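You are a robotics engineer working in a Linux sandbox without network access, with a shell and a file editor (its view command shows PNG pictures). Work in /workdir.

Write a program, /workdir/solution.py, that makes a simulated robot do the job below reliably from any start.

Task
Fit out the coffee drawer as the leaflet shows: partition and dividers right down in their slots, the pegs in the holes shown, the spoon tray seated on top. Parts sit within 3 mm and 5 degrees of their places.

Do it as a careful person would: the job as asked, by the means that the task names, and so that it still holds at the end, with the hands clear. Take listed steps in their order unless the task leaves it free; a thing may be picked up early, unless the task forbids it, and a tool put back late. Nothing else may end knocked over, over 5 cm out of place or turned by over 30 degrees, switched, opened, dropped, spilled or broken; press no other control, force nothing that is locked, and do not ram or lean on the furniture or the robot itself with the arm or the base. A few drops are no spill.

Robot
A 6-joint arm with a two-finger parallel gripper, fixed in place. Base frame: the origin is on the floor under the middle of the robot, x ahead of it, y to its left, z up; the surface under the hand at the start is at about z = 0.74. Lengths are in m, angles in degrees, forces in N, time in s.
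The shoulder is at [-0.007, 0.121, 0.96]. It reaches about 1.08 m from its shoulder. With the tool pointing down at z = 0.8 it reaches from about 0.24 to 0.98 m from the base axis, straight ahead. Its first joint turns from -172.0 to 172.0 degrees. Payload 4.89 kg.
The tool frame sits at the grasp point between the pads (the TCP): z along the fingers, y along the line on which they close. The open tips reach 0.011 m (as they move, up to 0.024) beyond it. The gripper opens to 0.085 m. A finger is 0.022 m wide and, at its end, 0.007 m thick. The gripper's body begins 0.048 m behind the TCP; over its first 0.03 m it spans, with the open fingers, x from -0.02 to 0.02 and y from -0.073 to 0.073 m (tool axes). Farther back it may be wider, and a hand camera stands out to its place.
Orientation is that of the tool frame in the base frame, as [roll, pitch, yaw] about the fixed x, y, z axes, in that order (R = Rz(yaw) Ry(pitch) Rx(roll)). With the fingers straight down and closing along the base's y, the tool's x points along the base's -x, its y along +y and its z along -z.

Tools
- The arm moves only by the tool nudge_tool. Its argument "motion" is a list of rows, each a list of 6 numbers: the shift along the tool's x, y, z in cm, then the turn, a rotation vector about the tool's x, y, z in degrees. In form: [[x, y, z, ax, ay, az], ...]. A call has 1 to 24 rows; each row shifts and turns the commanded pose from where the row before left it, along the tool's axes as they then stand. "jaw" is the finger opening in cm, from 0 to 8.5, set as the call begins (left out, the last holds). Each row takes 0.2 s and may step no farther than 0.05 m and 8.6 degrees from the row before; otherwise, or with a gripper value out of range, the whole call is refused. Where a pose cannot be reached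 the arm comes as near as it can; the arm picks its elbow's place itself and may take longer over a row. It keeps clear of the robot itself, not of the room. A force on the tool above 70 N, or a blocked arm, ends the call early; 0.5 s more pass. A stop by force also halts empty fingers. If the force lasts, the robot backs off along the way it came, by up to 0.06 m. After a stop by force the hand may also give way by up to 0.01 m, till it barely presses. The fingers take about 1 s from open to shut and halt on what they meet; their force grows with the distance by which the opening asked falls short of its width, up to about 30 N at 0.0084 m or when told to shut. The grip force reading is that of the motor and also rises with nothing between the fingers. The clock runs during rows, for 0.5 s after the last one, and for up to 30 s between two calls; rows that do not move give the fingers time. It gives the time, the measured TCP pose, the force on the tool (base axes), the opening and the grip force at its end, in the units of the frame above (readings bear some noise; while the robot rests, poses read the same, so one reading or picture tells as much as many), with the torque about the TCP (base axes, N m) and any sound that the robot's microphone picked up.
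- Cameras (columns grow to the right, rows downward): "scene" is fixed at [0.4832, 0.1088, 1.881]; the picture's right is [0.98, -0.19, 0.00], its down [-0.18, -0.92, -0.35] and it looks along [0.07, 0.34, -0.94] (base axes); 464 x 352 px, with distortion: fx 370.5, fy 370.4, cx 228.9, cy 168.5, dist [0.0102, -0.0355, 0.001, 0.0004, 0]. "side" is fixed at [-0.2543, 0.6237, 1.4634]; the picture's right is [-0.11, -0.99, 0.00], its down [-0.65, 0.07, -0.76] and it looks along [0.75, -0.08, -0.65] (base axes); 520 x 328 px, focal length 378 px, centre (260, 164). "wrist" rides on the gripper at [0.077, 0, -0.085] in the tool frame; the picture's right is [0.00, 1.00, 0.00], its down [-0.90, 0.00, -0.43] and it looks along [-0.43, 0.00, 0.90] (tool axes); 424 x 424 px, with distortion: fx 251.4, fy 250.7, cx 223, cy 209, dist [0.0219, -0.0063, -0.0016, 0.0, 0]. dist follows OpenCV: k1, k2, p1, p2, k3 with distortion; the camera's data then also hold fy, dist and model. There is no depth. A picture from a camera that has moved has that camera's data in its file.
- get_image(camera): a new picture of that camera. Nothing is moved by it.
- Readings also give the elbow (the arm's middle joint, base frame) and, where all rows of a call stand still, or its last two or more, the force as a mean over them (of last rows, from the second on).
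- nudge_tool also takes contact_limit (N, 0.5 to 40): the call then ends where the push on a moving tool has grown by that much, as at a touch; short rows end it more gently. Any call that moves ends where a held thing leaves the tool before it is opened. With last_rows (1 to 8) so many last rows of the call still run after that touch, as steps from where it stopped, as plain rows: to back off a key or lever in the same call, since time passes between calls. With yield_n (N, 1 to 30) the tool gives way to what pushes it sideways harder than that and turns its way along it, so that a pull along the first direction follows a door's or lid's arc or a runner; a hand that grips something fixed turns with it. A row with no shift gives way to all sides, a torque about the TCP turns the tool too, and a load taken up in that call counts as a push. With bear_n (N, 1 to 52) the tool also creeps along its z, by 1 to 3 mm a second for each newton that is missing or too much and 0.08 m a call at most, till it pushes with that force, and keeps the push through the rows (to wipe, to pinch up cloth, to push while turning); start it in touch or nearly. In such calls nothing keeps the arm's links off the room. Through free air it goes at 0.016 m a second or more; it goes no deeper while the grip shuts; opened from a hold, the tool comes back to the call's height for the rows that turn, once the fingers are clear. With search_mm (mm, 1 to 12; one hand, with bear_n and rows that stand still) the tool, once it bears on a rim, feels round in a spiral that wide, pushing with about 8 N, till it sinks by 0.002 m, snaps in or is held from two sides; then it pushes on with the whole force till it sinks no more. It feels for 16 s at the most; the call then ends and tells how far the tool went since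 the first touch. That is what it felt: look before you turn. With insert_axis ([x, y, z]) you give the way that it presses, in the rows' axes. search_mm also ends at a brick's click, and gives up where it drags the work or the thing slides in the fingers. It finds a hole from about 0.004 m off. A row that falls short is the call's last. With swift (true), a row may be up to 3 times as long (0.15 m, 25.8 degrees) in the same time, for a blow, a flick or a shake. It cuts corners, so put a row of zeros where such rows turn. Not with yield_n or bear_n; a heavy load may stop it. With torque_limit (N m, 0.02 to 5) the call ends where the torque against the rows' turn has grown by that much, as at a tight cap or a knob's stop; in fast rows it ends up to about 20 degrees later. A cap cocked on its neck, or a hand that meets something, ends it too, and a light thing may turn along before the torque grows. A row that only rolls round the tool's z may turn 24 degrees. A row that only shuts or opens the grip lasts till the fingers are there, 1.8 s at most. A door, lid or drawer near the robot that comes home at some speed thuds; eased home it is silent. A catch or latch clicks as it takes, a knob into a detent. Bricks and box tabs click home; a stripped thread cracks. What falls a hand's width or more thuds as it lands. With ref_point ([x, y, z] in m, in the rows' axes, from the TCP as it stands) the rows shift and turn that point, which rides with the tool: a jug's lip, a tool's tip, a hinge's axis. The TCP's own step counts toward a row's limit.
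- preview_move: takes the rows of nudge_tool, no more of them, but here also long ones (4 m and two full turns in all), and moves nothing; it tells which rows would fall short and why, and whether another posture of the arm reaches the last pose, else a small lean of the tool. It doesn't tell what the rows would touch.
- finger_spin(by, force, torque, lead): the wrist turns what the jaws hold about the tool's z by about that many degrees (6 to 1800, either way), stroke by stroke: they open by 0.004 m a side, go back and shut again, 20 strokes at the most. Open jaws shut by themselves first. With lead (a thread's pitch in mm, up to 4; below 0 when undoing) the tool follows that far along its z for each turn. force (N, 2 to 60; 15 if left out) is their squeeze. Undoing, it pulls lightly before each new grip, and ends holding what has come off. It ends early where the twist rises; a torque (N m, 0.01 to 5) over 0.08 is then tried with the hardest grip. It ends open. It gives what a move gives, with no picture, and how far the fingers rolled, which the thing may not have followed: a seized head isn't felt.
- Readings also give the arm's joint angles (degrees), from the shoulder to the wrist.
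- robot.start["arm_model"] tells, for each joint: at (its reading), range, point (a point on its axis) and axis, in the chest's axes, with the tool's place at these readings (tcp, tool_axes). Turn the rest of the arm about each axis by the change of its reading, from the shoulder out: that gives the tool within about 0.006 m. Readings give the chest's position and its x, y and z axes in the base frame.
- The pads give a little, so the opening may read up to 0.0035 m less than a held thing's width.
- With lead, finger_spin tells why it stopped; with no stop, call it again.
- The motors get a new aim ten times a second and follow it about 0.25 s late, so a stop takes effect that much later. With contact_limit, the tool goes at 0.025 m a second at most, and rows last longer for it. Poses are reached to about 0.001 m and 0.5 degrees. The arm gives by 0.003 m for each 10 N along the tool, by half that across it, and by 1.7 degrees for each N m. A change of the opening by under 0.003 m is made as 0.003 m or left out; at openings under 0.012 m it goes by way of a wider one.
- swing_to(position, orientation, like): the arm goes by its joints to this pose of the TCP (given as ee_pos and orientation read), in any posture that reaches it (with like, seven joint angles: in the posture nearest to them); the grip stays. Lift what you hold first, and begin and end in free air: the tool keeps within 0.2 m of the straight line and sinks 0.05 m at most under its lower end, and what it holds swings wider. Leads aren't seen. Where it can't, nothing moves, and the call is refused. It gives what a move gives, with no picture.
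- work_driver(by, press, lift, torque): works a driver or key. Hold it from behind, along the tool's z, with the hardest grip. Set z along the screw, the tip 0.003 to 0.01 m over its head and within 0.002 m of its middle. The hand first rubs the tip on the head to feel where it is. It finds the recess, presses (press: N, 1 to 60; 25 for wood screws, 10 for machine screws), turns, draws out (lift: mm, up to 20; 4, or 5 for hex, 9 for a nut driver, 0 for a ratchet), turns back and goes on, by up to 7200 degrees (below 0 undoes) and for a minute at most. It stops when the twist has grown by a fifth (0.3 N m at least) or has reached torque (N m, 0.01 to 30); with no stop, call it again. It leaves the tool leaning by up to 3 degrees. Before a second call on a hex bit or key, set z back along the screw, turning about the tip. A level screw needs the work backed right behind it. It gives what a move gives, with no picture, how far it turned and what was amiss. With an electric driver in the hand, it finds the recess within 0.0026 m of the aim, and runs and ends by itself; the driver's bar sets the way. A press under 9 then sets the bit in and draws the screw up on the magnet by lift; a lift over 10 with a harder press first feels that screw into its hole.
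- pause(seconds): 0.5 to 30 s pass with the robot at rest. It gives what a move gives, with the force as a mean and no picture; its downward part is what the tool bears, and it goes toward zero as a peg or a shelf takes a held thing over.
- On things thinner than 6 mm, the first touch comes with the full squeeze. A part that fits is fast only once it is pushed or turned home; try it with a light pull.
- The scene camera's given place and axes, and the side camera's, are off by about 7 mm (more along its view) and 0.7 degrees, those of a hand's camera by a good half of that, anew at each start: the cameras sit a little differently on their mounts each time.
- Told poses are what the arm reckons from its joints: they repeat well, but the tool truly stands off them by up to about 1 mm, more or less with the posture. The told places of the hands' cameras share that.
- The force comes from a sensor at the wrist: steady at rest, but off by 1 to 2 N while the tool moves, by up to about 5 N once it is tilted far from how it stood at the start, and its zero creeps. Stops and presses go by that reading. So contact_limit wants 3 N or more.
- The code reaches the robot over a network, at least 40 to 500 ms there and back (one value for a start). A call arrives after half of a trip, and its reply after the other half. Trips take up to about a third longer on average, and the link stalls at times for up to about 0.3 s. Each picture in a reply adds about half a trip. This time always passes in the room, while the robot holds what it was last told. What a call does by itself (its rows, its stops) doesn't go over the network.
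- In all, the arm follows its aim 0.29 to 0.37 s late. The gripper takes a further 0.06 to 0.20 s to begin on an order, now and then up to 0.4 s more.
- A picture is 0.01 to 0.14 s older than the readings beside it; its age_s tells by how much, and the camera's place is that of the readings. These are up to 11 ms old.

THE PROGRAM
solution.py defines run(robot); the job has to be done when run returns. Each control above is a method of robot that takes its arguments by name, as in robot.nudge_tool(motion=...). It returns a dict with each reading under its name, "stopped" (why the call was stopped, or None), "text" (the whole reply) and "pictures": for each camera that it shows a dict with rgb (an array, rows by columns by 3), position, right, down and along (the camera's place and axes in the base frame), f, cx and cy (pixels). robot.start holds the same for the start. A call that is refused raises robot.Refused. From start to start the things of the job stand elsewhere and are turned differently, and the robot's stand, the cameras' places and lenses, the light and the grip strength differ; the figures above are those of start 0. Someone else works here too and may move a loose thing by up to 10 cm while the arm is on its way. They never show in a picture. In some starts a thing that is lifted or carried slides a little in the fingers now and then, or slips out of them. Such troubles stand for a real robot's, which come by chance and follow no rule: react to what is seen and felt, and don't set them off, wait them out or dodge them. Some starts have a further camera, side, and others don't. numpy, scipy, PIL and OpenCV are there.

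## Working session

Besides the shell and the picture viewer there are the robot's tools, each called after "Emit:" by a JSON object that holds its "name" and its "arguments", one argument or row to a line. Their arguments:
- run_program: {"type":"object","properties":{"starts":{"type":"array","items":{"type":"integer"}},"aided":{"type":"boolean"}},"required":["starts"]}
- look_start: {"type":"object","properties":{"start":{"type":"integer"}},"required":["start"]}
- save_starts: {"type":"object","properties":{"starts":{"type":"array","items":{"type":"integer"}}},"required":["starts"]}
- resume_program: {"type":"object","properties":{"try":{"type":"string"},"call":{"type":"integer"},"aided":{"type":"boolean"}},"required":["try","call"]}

Start 0 reads:
clock: 0.0
ee_pos: [0.4779, 0.3832, 1.0405]
orientation: [180.0, 0.0, 180.0]
wrist_force: [0.0, 0.0, 0.0]
moment: [0.0, 0.0, 0.0]
finger_gap: 0.0852
grip_force: 0.0
joint angles: [28.9, 9.6, 0.0, 94.6, 104.2, 90.0, 28.8]
elbow: [0.1189, 0.0401, 1.3791]
chest position: [-0.0001, -0.0, 0.9601]
chest axes: [[1.0, 0.0, 0.0], [0.0, 1.0, 0.0], [0.0, 0.0, 1.0]]
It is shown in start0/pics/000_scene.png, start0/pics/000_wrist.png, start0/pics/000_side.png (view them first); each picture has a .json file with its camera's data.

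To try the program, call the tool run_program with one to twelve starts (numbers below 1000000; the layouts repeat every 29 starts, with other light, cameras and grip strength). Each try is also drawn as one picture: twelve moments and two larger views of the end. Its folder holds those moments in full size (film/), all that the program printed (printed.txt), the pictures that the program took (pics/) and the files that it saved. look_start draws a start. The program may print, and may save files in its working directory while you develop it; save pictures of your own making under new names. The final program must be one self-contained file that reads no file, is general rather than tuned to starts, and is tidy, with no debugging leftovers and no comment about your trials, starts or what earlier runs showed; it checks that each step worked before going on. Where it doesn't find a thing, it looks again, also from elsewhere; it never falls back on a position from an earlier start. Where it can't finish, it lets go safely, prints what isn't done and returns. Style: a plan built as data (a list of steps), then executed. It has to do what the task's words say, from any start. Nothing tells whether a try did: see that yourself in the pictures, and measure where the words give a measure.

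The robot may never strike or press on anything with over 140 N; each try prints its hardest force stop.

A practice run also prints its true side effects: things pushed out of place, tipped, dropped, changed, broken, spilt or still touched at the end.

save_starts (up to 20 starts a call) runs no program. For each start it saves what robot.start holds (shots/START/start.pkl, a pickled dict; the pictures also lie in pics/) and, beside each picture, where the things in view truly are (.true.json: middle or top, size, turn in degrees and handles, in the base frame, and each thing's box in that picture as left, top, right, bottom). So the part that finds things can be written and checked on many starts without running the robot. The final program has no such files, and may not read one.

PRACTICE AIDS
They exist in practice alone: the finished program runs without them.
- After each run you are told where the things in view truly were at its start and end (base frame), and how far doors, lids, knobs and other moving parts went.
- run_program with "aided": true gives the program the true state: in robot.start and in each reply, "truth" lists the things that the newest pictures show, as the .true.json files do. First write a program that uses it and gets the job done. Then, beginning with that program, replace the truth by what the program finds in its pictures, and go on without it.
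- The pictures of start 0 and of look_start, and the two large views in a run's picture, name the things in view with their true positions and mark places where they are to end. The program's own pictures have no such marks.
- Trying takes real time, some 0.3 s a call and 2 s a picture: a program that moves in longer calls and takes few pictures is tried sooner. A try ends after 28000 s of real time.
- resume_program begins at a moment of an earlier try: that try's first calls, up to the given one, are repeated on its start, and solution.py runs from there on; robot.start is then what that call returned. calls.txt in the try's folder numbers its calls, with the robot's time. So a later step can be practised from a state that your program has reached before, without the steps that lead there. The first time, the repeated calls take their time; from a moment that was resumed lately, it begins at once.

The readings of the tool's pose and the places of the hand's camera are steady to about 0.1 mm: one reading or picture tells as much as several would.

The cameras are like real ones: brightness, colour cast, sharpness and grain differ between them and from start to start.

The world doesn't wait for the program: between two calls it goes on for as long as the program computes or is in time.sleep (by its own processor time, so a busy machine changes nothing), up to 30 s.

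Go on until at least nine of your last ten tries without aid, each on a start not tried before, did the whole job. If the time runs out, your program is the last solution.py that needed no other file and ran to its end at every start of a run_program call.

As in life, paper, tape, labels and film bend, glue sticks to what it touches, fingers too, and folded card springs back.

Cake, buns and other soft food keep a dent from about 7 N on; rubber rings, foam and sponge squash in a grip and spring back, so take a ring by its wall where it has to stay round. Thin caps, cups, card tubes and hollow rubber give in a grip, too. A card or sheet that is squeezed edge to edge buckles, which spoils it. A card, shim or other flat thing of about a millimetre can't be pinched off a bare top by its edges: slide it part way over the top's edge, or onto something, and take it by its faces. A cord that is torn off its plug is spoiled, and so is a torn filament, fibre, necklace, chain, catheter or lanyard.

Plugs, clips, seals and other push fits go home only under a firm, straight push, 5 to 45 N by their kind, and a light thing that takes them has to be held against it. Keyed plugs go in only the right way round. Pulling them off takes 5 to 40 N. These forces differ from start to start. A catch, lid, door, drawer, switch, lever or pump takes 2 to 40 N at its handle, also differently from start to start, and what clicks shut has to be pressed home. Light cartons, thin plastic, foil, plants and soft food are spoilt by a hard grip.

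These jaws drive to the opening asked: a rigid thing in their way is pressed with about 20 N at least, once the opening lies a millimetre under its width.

```bash
cd /workdir; ls -laR . | head -50; cat start0/pics/*.json; nproc; free -g; python3 -V
```

```text
.:
total 16
drwxr-xr-x  4 agent agent 4096 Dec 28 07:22 .
drwxr-xr-x 22 root  root  4096 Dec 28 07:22 ..
drwxr-xr-x  2 agent agent 4096 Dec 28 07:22 pics
drwxr-xr-x  3 agent agent 4096 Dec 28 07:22 start0

./pics:
total 8
drwxr-xr-x 2 agent agent 4096 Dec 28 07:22 .
drwxr-xr-x 4 agent agent 4096 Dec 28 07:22 ..

./start0:
total 12
drwxr-xr-x 3 agent agent 4096 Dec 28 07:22 .
drwxr-xr-x 4 agent agent 4096 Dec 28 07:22 ..
drwxr-xr-x 2 agent agent 4096 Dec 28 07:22 pics

./start0/pics:
total 868
drwxr-xr-x 2 agent agent   4096 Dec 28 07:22 .
drwxr-xr-x 3 agent agent   4096 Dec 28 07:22 ..
-rw-r--r-- 1 agent agent    273 Jan  1  1970 000_scene.json
-rw-r--r-- 1 agent agent 282894 Jan  1  1970 000_scene.png
-rw-r--r-- 1 agent agent    200 Jan  1  1970 000_side.json
-rw-r--r-- 1 agent agent 296534 Jan  1  1970 000_side.png
-rw-r--r-- 1 agent agent    271 Jan  1  1970 000_wrist.json
-rw-r--r-- 1 agent agent 281616 Jan  1  1970 000_wrist.png
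{"position": [0.4832, 0.1088, 1.881], "right": [0.9817, -0.1907, 0.0], "down": [-0.1786, -0.9192, -0.351], "along": [0.0669, 0.3445, -0.9364], "f": 370.5, "cx": 228.9, "cy": 168.5, "fy": 370.4, "dist": [0.0102, -0.0355, 0.001, 0.0004, 0], "model": "radial", "age_s": 0.101}{"position": [-0.2543, 0.6237, 1.4634], "right": [-0.1065, -0.9943, 0.0], "down": [-0.6507, 0.0697, -0.7562], "along": [0.7519, -0.0805, -0.6544], "f": 378.2, "cx": 260.0, "cy": 164.0, "age_s": 0.067}{"position": [0.4013, 0.3834, 1.1256], "right": [-0.0013, 1.0, -0.0012], "down": [0.9033, 0.0018, 0.429], "along": [0.429, -0.0005, -0.9033], "f": 251.4, "cx": 223.0, "cy": 209.0, "fy": 250.7, "dist": [0.0219, -0.0063, -0.0016, 0.0, 0], "model": "radial", "age_s": 0.043}2
               total        used        free      shared  buff/cache   available
Mem:               3           0           3           0           0           3
Swap:              0           0           0
Python 3.13.15
```

View /workdir/start0/pics/000_scene.png

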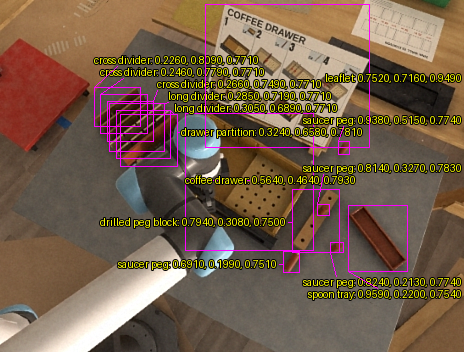

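View /workdir/start0/pics/000_wrist.png

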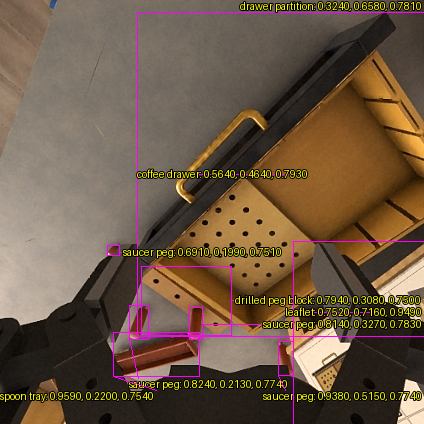

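View /workdir/start0/pics/000_side.png

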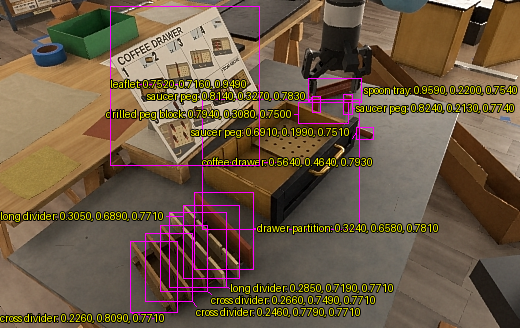

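Emit:
{"name": "save_starts", "arguments": {
  "starts": [0,1,2,3,4,5,6,7,8,9,10,11,12,13,14]
}}

```text
shots/0: start.pkl, pics/000_scene.true.json, pics/000_wrist.true.json, pics/000_side.true.json
shots/1: start.pkl, pics/000_scene.true.json, pics/000_wrist.true.json, pics/000_side.true.json
shots/2: start.pkl, pics/000_scene.true.json, pics/000_wrist.true.json, pics/000_side.true.json
shots/3: start.pkl, pics/000_scene.true.json, pics/000_wrist.true.json, pics/000_side.true.json
shots/4: start.pkl, pics/000_scene.true.json, pics/000_wrist.true.json, pics/000_side.true.json
shots/5: start.pkl, pics/000_scene.true.json, pics/000_wrist.true.json, pics/000_side.true.json
shots/6: start.pkl, pics/000_scene.true.json, pics/000_wrist.true.json, pics/000_side.true.json
shots/7: start.pkl, pics/000_scene.true.json, pics/000_wrist.true.json, pics/000_side.true.json
shots/8: start.pkl, pics/000_scene.true.json, pics/000_wrist.true.json, pics/000_side.true.json
shots/9: start.pkl, pics/000_scene.true.json, pics/000_wrist.true.json, pics/000_side.true.json
shots/10: start.pkl, pics/000_scene.true.json, pics/000_wrist.true.json, pics/000_side.true.json
shots/11: start.pkl, pics/000_scene.true.json, pics/000_wrist.true.json, pics/000_side.true.json
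shots/12: start.pkl, pics/000_scene.true.json, pics/000_wrist.true.json, pics/000_side.true.json
shots/13: start.pkl, pics/000_scene.true.json, pics/000_wrist.true.json, pics/000_side.true.json
shots/14: start.pkl, pics/000_scene.true.json, pics/000_wrist.true.json, pics/000_side.true.json
```

```bash
cd /workdir; ls -R shots | head -40; cat shots/0/pics/*.true.json
```

```text
shots:
0
1
10
11
12
13
14
2
3
4
5
6
7
8
9

shots/0:
pics
start.pkl

shots/0/pics:
000_scene.json
000_scene.png
000_scene.true.json
000_side.json
000_side.png
000_side.true.json
000_wrist.json
000_wrist.png
000_wrist.true.json

shots/1:
pics
start.pkl

shots/1/pics:
000_scene.json
000_scene.png
000_scene.true.json
{"time_s": 0.0, "things": [{"name": "coffee drawer", "centre": [0.564, 0.464, 0.793], "size": [0.41, 0.289, 0.106], "yaw": -44.0, "tilt": 0, "foot_top_z": [0.74, 0.846], "handles": [[0.469, 0.366, 0.831]], "box": [185, 113, 313, 250]}, {"name": "drawer partition", "centre": [0.324, 0.658, 0.781], "size": [0.216, 0.009, 0.07], "yaw": 33.0, "tilt": 0, "foot_top_z": [0.746, 0.816], "box": [120, 114, 177, 166]}, {"name": "long divider", "centre": [0.305, 0.689, 0.771], "size": [0.216, 0.006, 0.05], "yaw": 33.0, "tilt": 0, "foot_top_z": [0.746, 0.796], "box": [116, 110, 170, 158]}, {"name": "long divider", "centre": [0.285, 0.719, 0.771], "size": [0.216, 0.006, 0.05], "yaw": 33.0, "tilt": 0, "foot_top_z": [0.746, 0.796], "box": [109, 103, 164, 151]}, {"name": "cross divider", "centre": [0.266, 0.749, 0.771], "size": [0.178, 0.006, 0.05], "yaw": 33.0, "tilt": 0, "foot_top_z": [0.746, 0.796], "box": [107, 101, 153, 141]}, {"name": "cross divider", "centre": [0.246, 0.779, 0.771], "size": [0.178, 0.006, 0.05], "yaw": 33.0, "tilt": 0, "foot_top_z": [0.746, 0.796], "box": [100, 94, 147, 133]}, {"name":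 "cross divider", "centre": [0.226, 0.809, 0.771], "size": [0.178, 0.006, 0.05], "yaw": 33.0, "tilt": 0, "foot_top_z": [0.746, 0.796], "box": [94, 87, 140, 126]}, {"name": "saucer peg", "centre": [0.691, 0.199, 0.751], "size": [0.022, 0.022, 0.069], "yaw": -46.0, "tilt": 90, "foot_top_z": [0.737, 0.764], "box": [283, 251, 299, 272]}, {"name": "saucer peg", "centre": [0.824, 0.213, 0.774], "size": [0.022, 0.022, 0.069], "yaw": 97.0, "tilt": 0, "foot_top_z": [0.74, 0.809], "box": [330, 242, 343, 252]}, {"name": "saucer peg", "centre": [0.814, 0.327, 0.783], "size": [0.022, 0.022, 0.069], "yaw": -46.0, "tilt": 0, "foot_top_z": [0.749, 0.818], "box": [317, 204, 329, 215]}, {"name": "saucer peg", "centre": [0.938, 0.515, 0.774], "size": [0.022, 0.022, 0.069], "yaw": -103.0, "tilt": 0, "foot_top_z": [0.74, 0.809], "box": [338, 141, 349, 154]}, {"name": "spoon tray", "centre": [0.959, 0.22, 0.754], "size": [0.056, 0.2, 0.028], "yaw": -158.0, "tilt": 0, "foot_top_z": [0.74, 0.768], "box": [348, 205, 407, 271]}, {"name": "drilled peg block", "centre": [0.794, 0.308, 0.75], "size": [0.04, 0.21, 0.02], "yaw": -46.0, "tilt": 0, "foot_top_z": [0.74, 0.76], "box": [292, 189, 339, 252]}, {"name": "leaflet", "centre": [0.752, 0.716, 0.949], "size": [0.42, 0.193, 0.265], "yaw": -37.0, "tilt": 0, "foot_top_z": [0.816, 1.081], "box": [205, 4, 369, 147]}]}{"time_s": 0.0, "things": [{"name": "coffee drawer", "centre": [0.564, 0.464, 0.793], "size": [0.41, 0.289, 0.106], "yaw": -44.0, "tilt": 0, "foot_top_z": [0.74, 0.846], "handles": [[0.469, 0.366, 0.831]], "box": [202, 99, 359, 229]}, {"name": "drawer partition", "centre": [0.324, 0.658, 0.781], "size": [0.216, 0.009, 0.07], "yaw": 33.0, "tilt": 0, "foot_top_z": [0.746, 0.816], "box": [194, 192, 253, 269]}, {"name": "long divider", "centre":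 [0.305, 0.689, 0.771], "size": [0.216, 0.006, 0.05], "yaw": 33.0, "tilt": 0, "foot_top_z": [0.746, 0.796], "box": [183, 205, 239, 278]}, {"name": "long divider", "centre": [0.285, 0.719, 0.771], "size": [0.216, 0.006, 0.05], "yaw": 33.0, "tilt": 0, "foot_top_z": [0.746, 0.796], "box": [169, 212, 226, 287]}, {"name": "cross divider", "centre": [0.266, 0.749, 0.771], "size": [0.178, 0.006, 0.05], "yaw": 33.0, "tilt": 0, "foot_top_z": [0.746, 0.796], "box": [160, 225, 207, 291]}, {"name": "cross divider", "centre": [0.246, 0.779, 0.771], "size": [0.178, 0.006, 0.05], "yaw": 33.0, "tilt": 0, "foot_top_z": [0.746, 0.796], "box": [145, 233, 192, 301]}, {"name": "cross divider", "centre": [0.226, 0.809, 0.771], "size": [0.178, 0.006, 0.05], "yaw": 33.0, "tilt": 0, "foot_top_z": [0.746, 0.796], "box": [130, 241, 177, 312]}, {"name": "saucer peg", "centre": [0.691, 0.199, 0.751], "size": [0.022, 0.022, 0.069], "yaw": -46.0, "tilt": 90, "foot_top_z": [0.737, 0.764], "box": [356, 127, 373, 139]}, {"name": "saucer peg", "centre": [0.824, 0.213, 0.774], "size": [0.022, 0.022, 0.069], "yaw": 97.0, "tilt": 0, "foot_top_z": [0.74, 0.809], "box": [343, 94, 352, 114]}, {"name": "saucer peg", "centre": [0.814, 0.327, 0.783], "size": [0.022, 0.022, 0.069], "yaw": -46.0, "tilt": 0, "foot_top_z": [0.749, 0.818], "box": [312, 96, 320, 112]}, {"name": "saucer peg", "centre": [0.938, 0.515, 0.774], "size": [0.022, 0.022, 0.069], "yaw": -103.0, "tilt": 0, "foot_top_z": [0.74, 0.809]}, {"name": "spoon tray", "centre": [0.959, 0.22, 0.754], "size": [0.056, 0.2, 0.028], "yaw": -158.0, "tilt": 0, "foot_top_z": [0.74, 0.768], "box": [308, 78, 361, 102]}, {"name": "drilled peg block", "centre": [0.794, 0.308, 0.75], "size": [0.04, 0.21, 0.02], "yaw": -46.0, "tilt": 0, "foot_top_z": [0.74, 0.76], "box":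 [298, 102, 348, 123]}, {"name": "leaflet", "centre": [0.752, 0.716, 0.949], "size": [0.42, 0.193, 0.265], "yaw": -37.0, "tilt": 0, "foot_top_z": [0.816, 1.081], "box": [110, 6, 259, 165]}]}{"time_s": 0.0, "things": [{"name": "coffee drawer", "centre": [0.564, 0.464, 0.793], "size": [0.41, 0.289, 0.106], "yaw": -44.0, "tilt": 0, "foot_top_z": [0.74, 0.846], "handles": [[0.469, 0.366, 0.831]], "box": [137, 12, 448, 336]}, {"name": "drawer partition", "centre": [0.324, 0.658, 0.781], "size": [0.216, 0.009, 0.07], "yaw": 33.0, "tilt": 0, "foot_top_z": [0.746, 0.816], "box": [440, -17, 449, 20]}, {"name": "long divider", "centre": [0.305, 0.689, 0.771], "size": [0.216, 0.006, 0.05], "yaw": 33.0, "tilt": 0, "foot_top_z": [0.746, 0.796]}, {"name": "long divider", "centre": [0.285, 0.719, 0.771], "size": [0.216, 0.006, 0.05], "yaw": 33.0, "tilt": 0, "foot_top_z": [0.746, 0.796]}, {"name": "cross divider", "centre": [0.266, 0.749, 0.771], "size": [0.178, 0.006, 0.05], "yaw": 33.0, "tilt": 0, "foot_top_z": [0.746, 0.796]}, {"name": "cross divider", "centre": [0.246, 0.779, 0.771], "size": [0.178, 0.006, 0.05], "yaw": 33.0, "tilt": 0, "foot_top_z": [0.746, 0.796]}, {"name": "cross divider", "centre": [0.226, 0.809, 0.771], "size": [0.178, 0.006, 0.05], "yaw": 33.0, "tilt": 0, "foot_top_z": [0.746, 0.796]}, {"name": "saucer peg", "centre": [0.691, 0.199, 0.751], "size": [0.022, 0.022, 0.069], "yaw": -46.0, "tilt": 90, "foot_top_z": [0.737, 0.764], "box": [107, 245, 119, 255]}, {"name": "saucer peg", "centre": [0.824, 0.213, 0.774], "size": [0.022, 0.022, 0.069], "yaw": 97.0, "tilt": 0, "foot_top_z": [0.74, 0.809], "box": [129, 305, 148, 339]}, {"name": "saucer peg", "centre": [0.814, 0.327, 0.783], "size": [0.022, 0.022, 0.069], "yaw": -46.0, "tilt": 0, "foot_top_z": [0.749, 0.818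], "box": [189, 307, 202, 339]}, {"name": "saucer peg", "centre": [0.938, 0.515, 0.774], "size": [0.022, 0.022, 0.069], "yaw": -103.0, "tilt": 0, "foot_top_z": [0.74, 0.809], "box": [278, 341, 293, 375]}, {"name": "spoon tray", "centre": [0.959, 0.22, 0.754], "size": [0.056, 0.2, 0.028], "yaw": -158.0, "tilt": 0, "foot_top_z": [0.74, 0.768], "box": [113, 332, 199, 376]}, {"name": "drilled peg block", "centre": [0.794, 0.308, 0.75], "size": [0.04, 0.21, 0.02], "yaw": -46.0, "tilt": 0, "foot_top_z": [0.74, 0.76], "box": [141, 266, 231, 335]}, {"name": "leaflet", "centre": [0.752, 0.716, 0.949], "size": [0.42, 0.193, 0.265], "yaw": -37.0, "tilt": 0, "foot_top_z": [0.816, 1.081], "box": [293, 241, 447, 432]}]}
```

Emit:
{"name": "save_starts", "arguments": {
  "starts": [15,16,17,18,19,20,21,22,23,24,25,26,27,28]
}}

```text
shots/15: start.pkl, pics/000_scene.true.json, pics/000_wrist.true.json, pics/000_side.true.json
shots/16: start.pkl, pics/000_scene.true.json, pics/000_wrist.true.json, pics/000_side.true.json
shots/17: start.pkl, pics/000_scene.true.json, pics/000_wrist.true.json, pics/000_side.true.json
shots/18: start.pkl, pics/000_scene.true.json, pics/000_wrist.true.json, pics/000_side.true.json
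shots/19: start.pkl, pics/000_scene.true.json, pics/000_wrist.true.json, pics/000_side.true.json
shots/20: start.pkl, pics/000_scene.true.json, pics/000_wrist.true.json, pics/000_side.true.json
shots/21: start.pkl, pics/000_scene.true.json, pics/000_wrist.true.json, pics/000_side.true.json
shots/22: start.pkl, pics/000_scene.true.json, pics/000_wrist.true.json, pics/000_side.true.json
shots/23: start.pkl, pics/000_scene.true.json, pics/000_wrist.true.json, pics/000_side.true.json
shots/24: start.pkl, pics/000_scene.true.json, pics/000_wrist.true.json, pics/000_side.true.json
shots/25: start.pkl, pics/000_scene.true.json, pics/000_wrist.true.json, pics/000_side.true.json
shots/26: start.pkl, pics/000_scene.true.json, pics/000_wrist.true.json, pics/000_side.true.json
shots/27: start.pkl, pics/000_scene.true.json, pics/000_wrist.true.json, pics/000_side.true.json
shots/28: start.pkl, pics/000_scene.true.json, pics/000_wrist.true.json, pics/000_side.true.json
```

```bash
cd /workdir; mkdir -p v; cat > up.py <<'E'
import sys,cv2
im=cv2.imread(sys.argv[1]); s=float(sys.argv[2])
if len(sys.argv)>4:
    l,t,r,b=map(int,sys.argv[4:8]); im=im[t:b,l:r]
cv2.imwrite(sys.argv[3],cv2.resize(im,None,fx=s,fy=s,interpolation=cv2.INTER_CUBIC))
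E
python3 up.py shots/0/pics/000_scene.png 3 v/a.png; python3 up.py shots/0/pics/000_side.png 3 v/b.png; python3 up.py shots/0/pics/000_wrist.png 3 v/c.png
python3 -c "
import pickle
s=pickle.load(open('shots/0/start.pkl','rb'))
for k,v in s.items():
    if k!='pictures': print(k,v)
print({k:{a:b for a,b in v.items() if a!='rgb'} for k,v in s['pictures'].items()})
"
```

```text
stopped None
text clock: 0.0
ee_pos: [0.4779, 0.3832, 1.0405]
orientation: [180.0, 0.0, 180.0]
wrist_force: [0.0, 0.0, 0.0]
moment: [0.0, 0.0, 0.0]
finger_gap: 0.0852
grip_force: 0.0
joint angles: [28.9, 9.6, 0.0, 94.6, 104.2, 90.0, 28.8]
elbow: [0.1189, 0.0401, 1.3791]
chest position: [-0.0001, -0.0, 0.9601]
chest axes: [[1.0, 0.0, 0.0], [0.0, 1.0, 0.0], [0.0, 0.0, 1.0]]
clock 0.0
ee_pos [0.4779, 0.3832, 1.0405]
orientation [180.0, 0.0, 180.0]
wrist_force [0.0, 0.0, 0.0]
moment [0.0, 0.0, 0.0]
finger_gap 0.0852
grip_force 0.0
joint angles [28.9, 9.6, 0.0, 94.6, 104.2, 90.0, 28.8]
elbow [0.1189, 0.0401, 1.3791]
chest position [-0.0001, -0.0, 0.9601]
chest axes [[1.0, 0.0, 0.0], [0.0, 1.0, 0.0], [0.0, 0.0, 1.0]]
arm_model {'at': [28.88, 9.63, 0.0, 94.59, 104.18, 89.99, 28.85], 'range': [[-170.0, 170.0], [-95.0, 112.0], [0.0, 0.0], [2.0, 164.0], [-66.0, 273.0], [-170.0, 170.0], [-175.0, 175.0]], 'point': [[0.06, 0.0, 0.0], [-0.0066, 0.1208, 0.0], [-0.0066, 0.1208, 0.0], [0.1189, 0.0405, 0.419], [0.4516, 0.224, 0.3227], [0.3903, 0.3352, 0.3227], [0.4778, 0.3835, 0.2226]], 'axis': [[0.0, 0.0, 1.0], [-0.4829, 0.8757, 0.0], [0.0, 0.0, 0.0], [-0.4829, 0.8757, 0.0], [0.4829, -0.8757, 0.0], [-0.8757, -0.4829, 0.0008], [-0.0008, -0.0002, -1.0]], 'slides': [False, False, False, False, False, False, False], 'tcp': [0.4777, 0.3834, 0.0806], 'tool_axes': [[-1.0, -0.0004, 0.0008], [-0.0004, 1.0, -0.0002], [-0.0008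, -0.0002, -1.0]]}
{'scene': {'position': array([0.4832, 0.1088, 1.881 ]), 'right': array([ 0.9817, -0.1907,  0.    ]), 'down': array([-0.1786, -0.9192, -0.351 ]), 'along': array([ 0.0669,  0.3445, -0.9364]), 'f': 370.5, 'cx': 228.9, 'cy': 168.5, 'fy': 370.4, 'dist': array([ 0.0102, -0.0355,  0.001 ,  0.0004,  0.    ]), 'model': 'radial', 'age_s': 0.101}, 'wrist': {'position': array([0.4013, 0.3834, 1.1256]), 'right': array([-0.0013,  1.    , -0.0012]), 'down': array([0.9033, 0.0018, 0.429 ]), 'along': array([ 4.290e-01, -5.000e-04, -9.033e-01]), 'f': 251.4, 'cx': 223.0, 'cy': 209.0, 'fy': 250.7, 'dist': array([ 0.0219, -0.0063, -0.0016,  0.    ,  0.    ]), 'model': 'radial', 'age_s': 0.043}, 'side': {'position': array([-0.2543,  0.6237,  1.4634]), 'right': array([-0.1065, -0.9943,  0.    ]), 'down': array([-0.6507,  0.0697, -0.7562]), 'along': array([ 0.7519, -0.0805, -0.6544]), 'f': 378.2, 'cx': 260.0, 'cy': 164.0, 'age_s': 0.067}}
```

View /workdir/v/a.png

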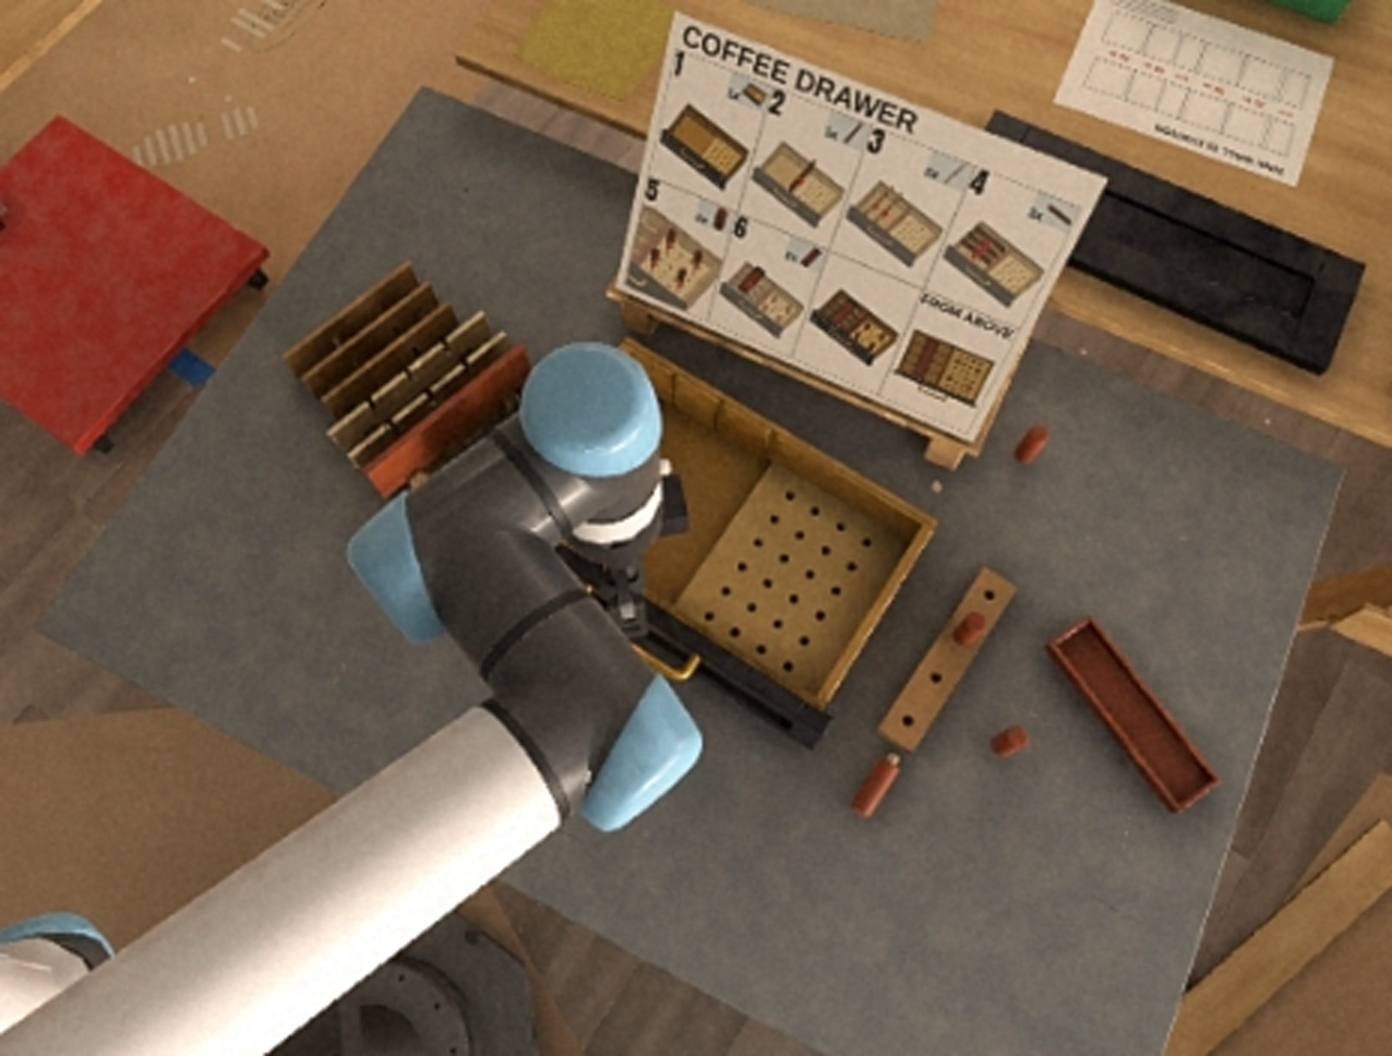

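View /workdir/v/b.png

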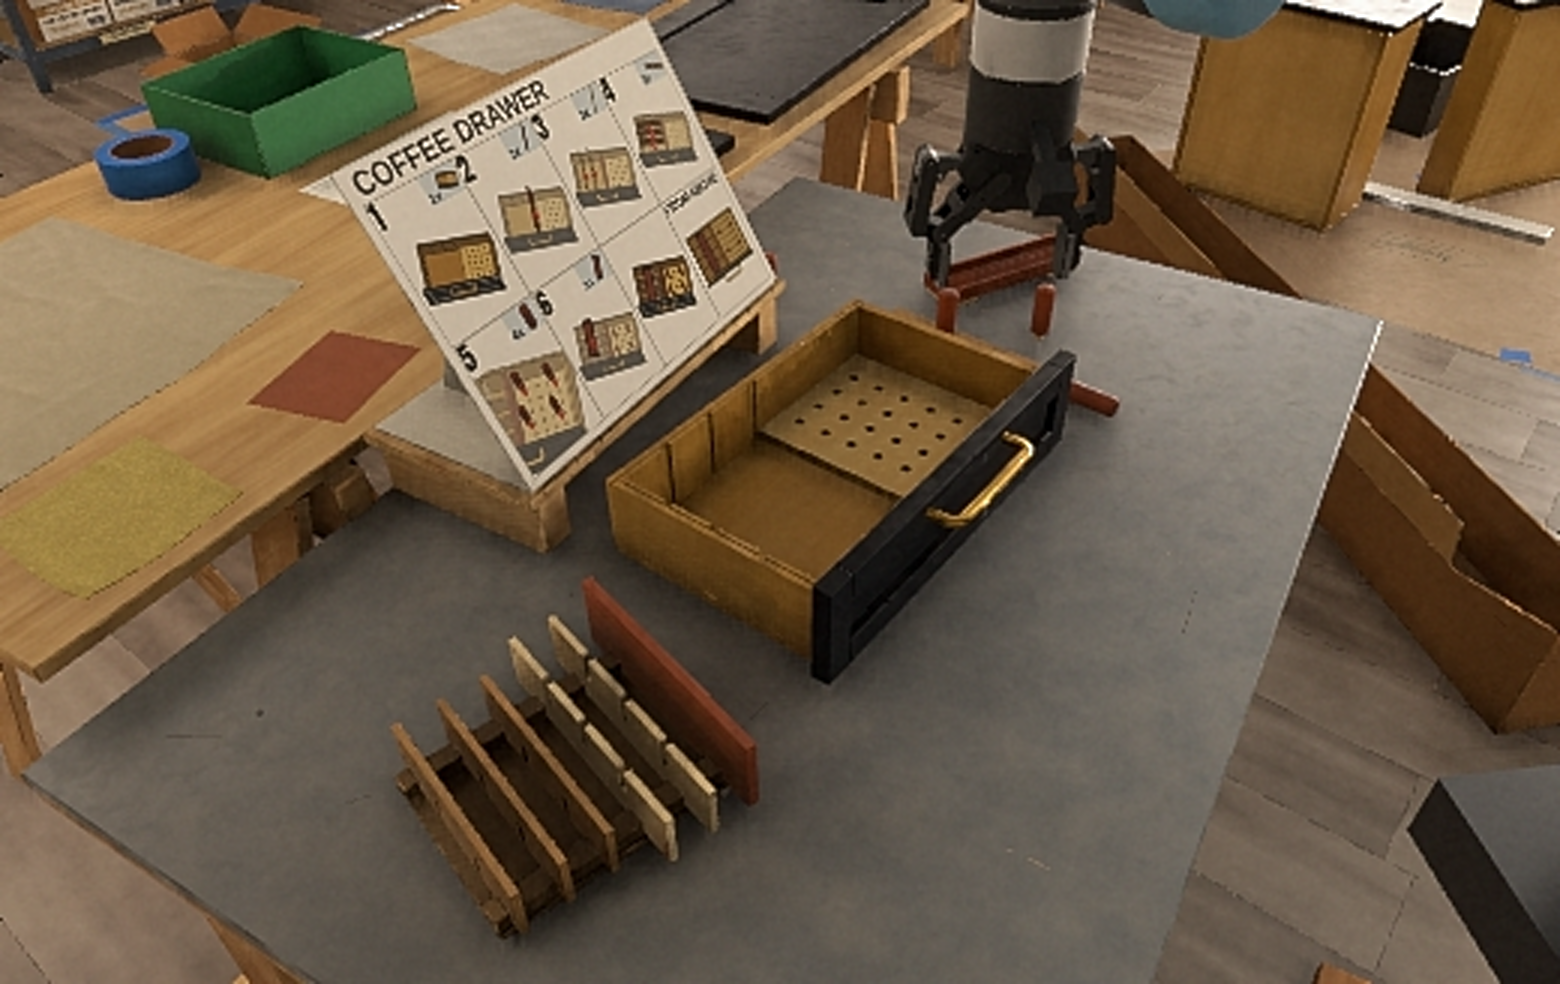

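View /workdir/v/c.png

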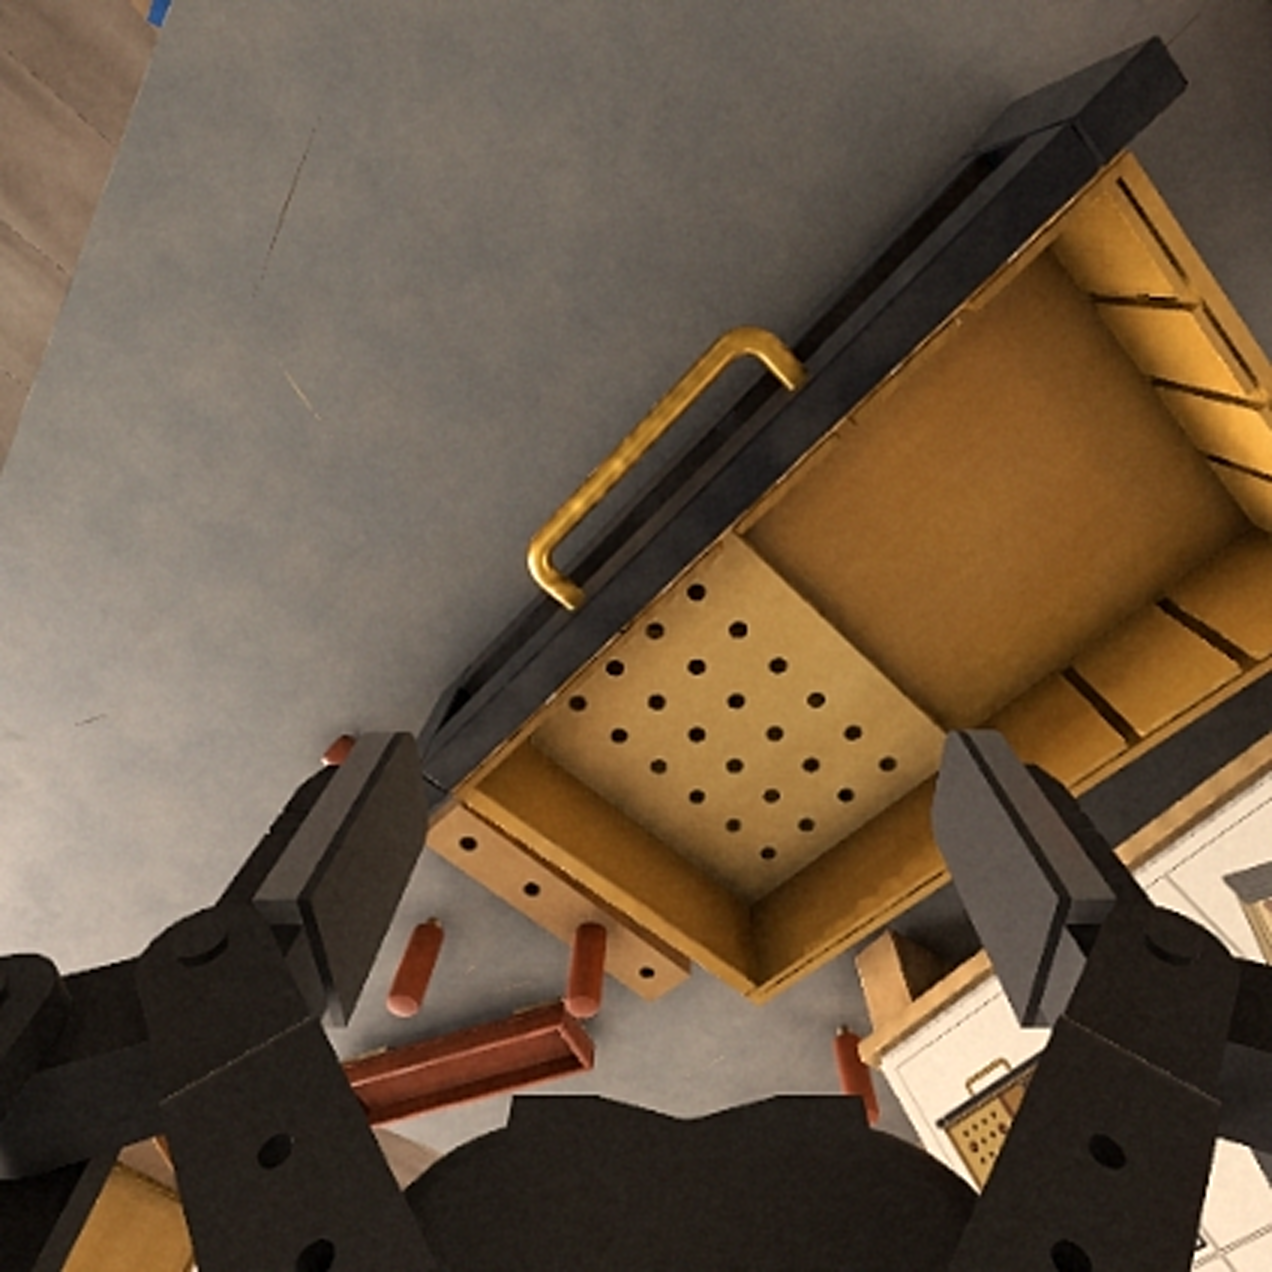

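```bash
cd /workdir; cat > mont.py <<'E'
import sys,cv2,numpy as np
def mont(ims,cols,labels=None):
    h=max(i.shape[0] for i in ims); w=max(i.shape[1] for i in ims)
    rows=(len(ims)+cols-1)//cols
    out=np.zeros((rows*h,cols*w,3),np.uint8)
    for k,i in enumerate(ims):
        y,x=k//cols*h,k%cols*w
        out[y:y+i.shape[0],x:x+i.shape[1]]=i
        if labels: cv2.putText(out,str(labels[k]),(x+4,y+16),0,0.55,(0,255,255),2)
    return out
if __name__=='__main__':
    out=sys.argv[1]; cols=int(sys.argv[2]); s=float(sys.argv[3])
    fs=sys.argv[4:]
    ims=[cv2.resize(cv2.imread(f),None,fx=s,fy=s,interpolation=cv2.INTER_CUBIC if s>1 else cv2.INTER_AREA) for f in fs]
    cv2.imwrite(out,mont(ims,cols,[f.replace('shots/','').replace('/pics/',' ')[-22:-4] for f in fs]))
E
python3 mont.py v/a.png 4 1 $(for i in $(seq 1 16); do echo shots/$i/pics/000_scene.png; done)
python3 mont.py v/b.png 4 1 $(for i in $(seq 17 28); do echo shots/$i/pics/000_scene.png; done)
python3 - <<'E'
import json,pickle,glob
for i in range(29):
    s=pickle.load(open(f'shots/{i}/start.pkl','rb'))
    t=json.load(open(f'shots/{i}/pics/000_scene.true.json'))['things']
    print(i,s['ee_pos'],s['orientation'],s['chest position'],list(s['pictures']),len(t))
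    if i<6:
      for o in t: print('    ',o['name'],o['centre'],o['size'],o['yaw'],o['tilt'],o['foot_top_z'])
E
```

```text
0 [0.4779, 0.3832, 1.0405] [180.0, 0.0, 180.0] [-0.0001, -0.0, 0.9601] ['scene', 'wrist', 'side'] 14
     coffee drawer [0.564, 0.464, 0.793] [0.41, 0.289, 0.106] -44.0 0 [0.74, 0.846]
     drawer partition [0.324, 0.658, 0.781] [0.216, 0.009, 0.07] 33.0 0 [0.746, 0.816]
     long divider [0.305, 0.689, 0.771] [0.216, 0.006, 0.05] 33.0 0 [0.746, 0.796]
     long divider [0.285, 0.719, 0.771] [0.216, 0.006, 0.05] 33.0 0 [0.746, 0.796]
     cross divider [0.266, 0.749, 0.771] [0.178, 0.006, 0.05] 33.0 0 [0.746, 0.796]
     cross divider [0.246, 0.779, 0.771] [0.178, 0.006, 0.05] 33.0 0 [0.746, 0.796]
     cross divider [0.226, 0.809, 0.771] [0.178, 0.006, 0.05] 33.0 0 [0.746, 0.796]
     saucer peg [0.691, 0.199, 0.751] [0.022, 0.022, 0.069] -46.0 90 [0.737, 0.764]
     saucer peg [0.824, 0.213, 0.774] [0.022, 0.022, 0.069] 97.0 0 [0.74, 0.809]
     saucer peg [0.814, 0.327, 0.783] [0.022, 0.022, 0.069] -46.0 0 [0.749, 0.818]
     saucer peg [0.938, 0.515, 0.774] [0.022, 0.022, 0.069] -103.0 0 [0.74, 0.809]
     spoon tray [0.959, 0.22, 0.754] [0.056, 0.2, 0.028] -158.0 0 [0.74, 0.768]
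     drilled peg block [0.794, 0.308, 0.75] [0.04, 0.21, 0.02] -46.0 0 [0.74, 0.76]
     leaflet [0.752, 0.716, 0.949] [0.42, 0.193, 0.265] -37.0 0 [0.816, 1.081]
1 [0.6173, 0.0653, 1.0598] [179.9, -0.1, -179.9] [0.0001, -0.0001, 0.9601] ['scene', 'wrist', 'side'] 13
     coffee drawer [0.541, 0.446, 0.793] [0.41, 0.289, 0.106] -39.0 0 [0.74, 0.846]
     drawer partition [0.378, 0.667, 0.781] [0.216, 0.009, 0.07] 44.0 0 [0.746, 0.816]
     long divider [0.353, 0.693, 0.771] [0.216, 0.006, 0.05] 44.0 0 [0.746, 0.796]
     long divider [0.328, 0.719, 0.771] [0.216, 0.006, 0.05] 44.0 0 [0.746, 0.796]
     cross divider [0.303, 0.745, 0.771] [0.178, 0.006, 0.05] 44.0 0 [0.746, 0.796]
     cross divider [0.278, 0.771, 0.771] [0.178, 0.006, 0.05] 44.0 0 [0.746, 0.796]
     cross divider [0.253, 0.797, 0.771] [0.178, 0.006, 0.05] 44.0 0 [0.746, 0.796]
     saucer peg [0.644, 0.175, 0.774] [0.022, 0.022, 0.069] -176.0 0 [0.74, 0.809]
     saucer peg [0.773, 0.272, 0.783] [0.022, 0.022, 0.069] -39.0 0 [0.749, 0.818]
     saucer peg [0.807, 0.314, 0.783] [0.022, 0.022, 0.069] -39.0 0 [0.749, 0.818]
     saucer peg [0.888, 0.326, 0.751] [0.022, 0.022, 0.069] -129.0 90 [0.737, 0.764]
     spoon tray [0.897, 0.156, 0.754] [0.056, 0.2, 0.028] -116.0 0 [0.74, 0.768]
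     drilled peg block [0.79, 0.293, 0.75] [0.04, 0.21, 0.02] -39.0 0 [0.74, 0.76]
2 [0.5204, 0.2363, 1.0481] [179.8, 0.0, -179.8] [0.0, 0.0001, 0.96] ['scene', 'wrist', 'side'] 13
     coffee drawer [0.469, 0.401, 0.793] [0.41, 0.289, 0.106] -46.0 0 [0.74, 0.846]
     drawer partition [0.3, 0.592, 0.781] [0.216, 0.009, 0.07] 53.0 0 [0.746, 0.816]
     long divider [0.271, 0.613, 0.771] [0.216, 0.006, 0.05] 53.0 0 [0.746, 0.796]
     long divider [0.243, 0.635, 0.771] [0.216, 0.006, 0.05] 53.0 0 [0.746, 0.796]
     cross divider [0.214, 0.657, 0.771] [0.178, 0.006, 0.05] 53.0 0 [0.746, 0.796]
     cross divider [0.185, 0.679, 0.771] [0.178, 0.006, 0.05] 53.0 0 [0.746, 0.796]
     cross divider [0.157, 0.7, 0.771] [0.178, 0.006, 0.05] 53.0 0 [0.746, 0.796]
     saucer peg [0.562, 0.032, 0.774] [0.022, 0.022, 0.069] 169.0 0 [0.74, 0.809]
     saucer peg [0.696, 0.229, 0.783] [0.022, 0.022, 0.069] -51.0 0 [0.749, 0.818]
     saucer peg [0.764, 0.143, 0.774] [0.022, 0.022, 0.069] -77.0 0 [0.74, 0.809]
     saucer peg [0.826, 0.387, 0.774] [0.022, 0.022, 0.069] 99.0 0 [0.74, 0.809]
     spoon tray [0.879, 0.217, 0.754] [0.056, 0.2, 0.028] -40.0 0 [0.74, 0.768]
     drilled peg block [0.717, 0.246, 0.75] [0.04, 0.21, 0.02] -51.0 0 [0.74, 0.76]
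3 [0.411, 0.2463, 1.01] [-180.0, 0.0, 180.0] [0.0002, -0.0002, 0.9599] ['scene', 'wrist', 'side'] 13
     coffee drawer [0.661, -0.064, 0.793] [0.41, 0.289, 0.106] -82.0 0 [0.74, 0.846]
     drawer partition [0.683, 0.209, 0.781] [0.216, 0.009, 0.07] 18.0 0 [0.746, 0.816]
     long divider [0.672, 0.244, 0.771] [0.216, 0.006, 0.05] 18.0 0 [0.746, 0.796]
     long divider [0.661, 0.278, 0.771] [0.216, 0.006, 0.05] 18.0 0 [0.746, 0.796]
     cross divider [0.65, 0.312, 0.771] [0.178, 0.006, 0.05] 18.0 0 [0.746, 0.796]
     cross divider [0.639, 0.346, 0.771] [0.178, 0.006, 0.05] 18.0 0 [0.746, 0.796]
     cross divider [0.628, 0.381, 0.771] [0.178, 0.006, 0.05] 18.0 0 [0.746, 0.796]
     saucer peg [0.465, -0.379, 0.774] [0.022, 0.022, 0.069] -107.0 0 [0.74, 0.809]
     saucer peg [0.566, -0.376, 0.774] [0.022, 0.022, 0.069] 170.0 0 [0.74, 0.809]
     saucer peg [0.864, -0.349, 0.774] [0.022, 0.022, 0.069] 117.0 0 [0.74, 0.809]
     saucer peg [0.89, -0.292, 0.774] [0.022, 0.022, 0.069] -102.0 0 [0.74, 0.809]
     spoon tray [0.695, -0.489, 0.754] [0.056, 0.2, 0.028] -70.0 0 [0.74, 0.768]
     slotted divider holder [0.656, 0.295, 0.75] [0.21, 0.16, 0.02] -72.0 0 [0.74, 0.76]
4 [0.5873, 0.2612, 1.0586] [180.0, 0.0, 180.0] [-0.0, 0.0001, 0.96] ['scene', 'wrist', 'side'] 14
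     coffee drawer [0.492, 0.4, 0.793] [0.41, 0.289, 0.106] -40.0 0 [0.74, 0.846]
     drawer partition [0.329, 0.65, 0.781] [0.216, 0.009, 0.07] 22.0 0 [0.746, 0.816]
     long divider [0.316, 0.684, 0.771] [0.216, 0.006, 0.05] 22.0 0 [0.746, 0.796]
     long divider [0.302, 0.717, 0.771] [0.216, 0.006, 0.05] 22.0 0 [0.746, 0.796]
     cross divider [0.289, 0.751, 0.771] [0.178, 0.006, 0.05] 22.0 0 [0.746, 0.796]
     cross divider [0.276, 0.784, 0.771] [0.178, 0.006, 0.05] 22.0 0 [0.746, 0.796]
     cross divider [0.263, 0.817, 0.771] [0.178, 0.006, 0.05] 22.0 0 [0.746, 0.796]
     saucer peg [0.618, 0.177, 0.774] [0.022, 0.022, 0.069] 146.0 0 [0.74, 0.809]
     saucer peg [0.834, 0.23, 0.774] [0.022, 0.022, 0.069] -180.0 0 [0.74, 0.809]
     saucer peg [0.745, 0.155, 0.774] [0.022, 0.022, 0.069] -78.0 0 [0.74, 0.809]
     saucer peg [0.843, 0.435, 0.774] [0.022, 0.022, 0.069] -96.0 0 [0.74, 0.809]
     spoon tray [0.876, 0.129, 0.754] [0.056, 0.2, 0.028] 110.0 0 [0.74, 0.768]
     drilled peg block [0.734, 0.259, 0.75] [0.04, 0.21, 0.02] -37.0 0 [0.74, 0.76]
     leaflet [0.681, 0.645, 0.949] [0.42, 0.193, 0.265] -37.0 0 [0.816, 1.081]
5 [0.3087, 0.3755, 1.1026] [-179.9, -0.1, -179.9] [-0.0, -0.0, 0.9599] ['scene', 'wrist', 'side'] 12
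     coffee drawer [0.536, 0.449, 0.793] [0.41, 0.289, 0.106] -39.0 0 [0.74, 0.846]
     drawer partition [0.285, 0.571, 0.781] [0.216, 0.009, 0.07] 41.0 0 [0.746, 0.816]
     long divider [0.262, 0.598, 0.771] [0.216, 0.006, 0.05] 41.0 0 [0.746, 0.796]
     long divider [0.238, 0.625, 0.771] [0.216, 0.006, 0.05] 41.0 0 [0.746, 0.796]
     cross divider [0.215, 0.653, 0.771] [0.178, 0.006, 0.05] 41.0 0 [0.746, 0.796]
     cross divider [0.191, 0.68, 0.771] [0.178, 0.006, 0.05] 41.0 0 [0.746, 0.796]
     cross divider [0.168, 0.707, 0.771] [0.178, 0.006, 0.05] 41.0 0 [0.746, 0.796]
     saucer peg [0.588, 0.147, 0.774] [0.022, 0.022, 0.069] 3.0 0 [0.74, 0.809]
     saucer peg [0.694, 0.217, 0.783] [0.022, 0.022, 0.069] -47.0 0 [0.749, 0.818]
     saucer peg [0.734, 0.254, 0.783] [0.022, 0.022, 0.069] -47.0 0 [0.749, 0.818]
     saucer peg [0.86, 0.428, 0.774] [0.022, 0.022, 0.069] 10.0 0 [0.74, 0.809]
     spoon tray [0.888, 0.25, 0.754] [0.056, 0.2, 0.028] -21.0 0 [0.74, 0.768]
6 [0.5341, -0.0477, 1.0028] [-180.0, 0.0, 180.0] [-0.0, 0.0, 0.96] ['scene', 'wrist', 'side'] 15
7 [0.3132, 0.4566, 1.0033] [180.0, 0.0, 180.0] [-0.0, 0.0001, 0.9601] ['scene', 'wrist', 'side'] 14
8 [0.1138, 0.6072, 1.0693] [180.0, 0.0, 180.0] [0.0001, -0.0002, 0.96] ['scene', 'wrist', 'side'] 13
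9 [0.5605, -0.001, 1.0834] [-180.0, 0.0, 179.9] [0.0001, 0.0, 0.9602] ['scene', 'wrist', 'side'] 13
10 [0.4756, 0.262, 1.0669] [-180.0, 0.0, 179.6] [-0.0, 0.0001, 0.96] ['scene', 'wrist', 'side'] 12
11 [0.5296, 0.2965, 1.039] [-180.0, 0.0, -179.9] [0.0002, 0.0, 0.9598] ['scene', 'wrist', 'side'] 13
12 [0.2535, -0.5456, 1.0458] [-180.0, 0.0, -180.0] [0.0001, -0.0001, 0.9599] ['scene', 'wrist', 'side'] 13
13 [0.3723, 0.2333, 1.067] [180.0, 0.1, -180.0] [0.0001, 0.0001, 0.96] ['scene', 'wrist', 'side'] 12
14 [0.0888, 0.5028, 1.1098] [179.9, 0.0, -179.9] [-0.0001, 0.0001, 0.9601] ['scene', 'wrist', 'side'] 12
15 [0.5787, -0.0019, 1.012] [-180.0, 0.0, 179.9] [0.0001, -0.0001, 0.9602] ['scene', 'wrist', 'side'] 12
16 [0.5416, 0.3347, 1.0037] [179.9, 0.0, -179.9] [0.0, 0.0002, 0.9598] ['scene', 'wrist', 'side'] 13
17 [0.5587, 0.0437, 1.0156] [180.0, 0.0, 180.0] [0.0, -0.0, 0.9598] ['scene', 'wrist', 'side'] 13
18 [0.3369, 0.4824, 1.0221] [-179.9, -0.1, -180.0] [-0.0001, 0.0, 0.9599] ['scene', 'wrist', 'side'] 13
19 [0.3592, 0.3003, 1.111] [179.9, 0.1, 179.8] [-0.0002, -0.0001, 0.96] ['scene', 'wrist', 'side'] 12
20 [0.5516, 0.2775, 1.0569] [179.9, 0.1, -179.9] [-0.0001, 0.0, 0.96] ['scene', 'wrist', 'side'] 14
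21 [0.1122, 0.5342, 1.0666] [-180.0, 0.0, 180.0] [0.0, -0.0001, 0.9599] ['scene', 'wrist', 'side'] 13
22 [0.6124, 0.1679, 1.0664] [-180.0, 0.0, 180.0] [-0.0, -0.0001, 0.9599] ['scene', 'wrist', 'side'] 13
23 [0.5655, 0.1019, 1.0837] [-180.0, 0.1, -180.0] [-0.0, 0.0, 0.9599] ['scene', 'wrist', 'side'] 12
24 [0.5049, 0.3577, 1.0096] [179.9, 0.0, -180.0] [-0.0001, -0.0001, 0.9601] ['scene', 'wrist', 'side'] 14
25 [0.5333, 0.1717, 1.1039] [-180.0, 0.0, -180.0] [0.0001, 0.0001, 0.96] ['scene', 'wrist', 'side'] 12
26 [0.264, 0.4682, 1.005] [180.0, 0.0, -180.0] [-0.0, -0.0, 0.96] ['scene', 'wrist', 'side'] 13
27 [0.4991, 0.3421, 1.0212] [180.0, -0.1, 179.9] [0.0002, -0.0, 0.96] ['scene', 'wrist', 'side'] 14
28 [0.4651, -0.2294, 1.0292] [180.0, 0.0, -180.0] [0.0001, -0.0001, 0.9598] ['scene', 'wrist', 'side'] 13
```

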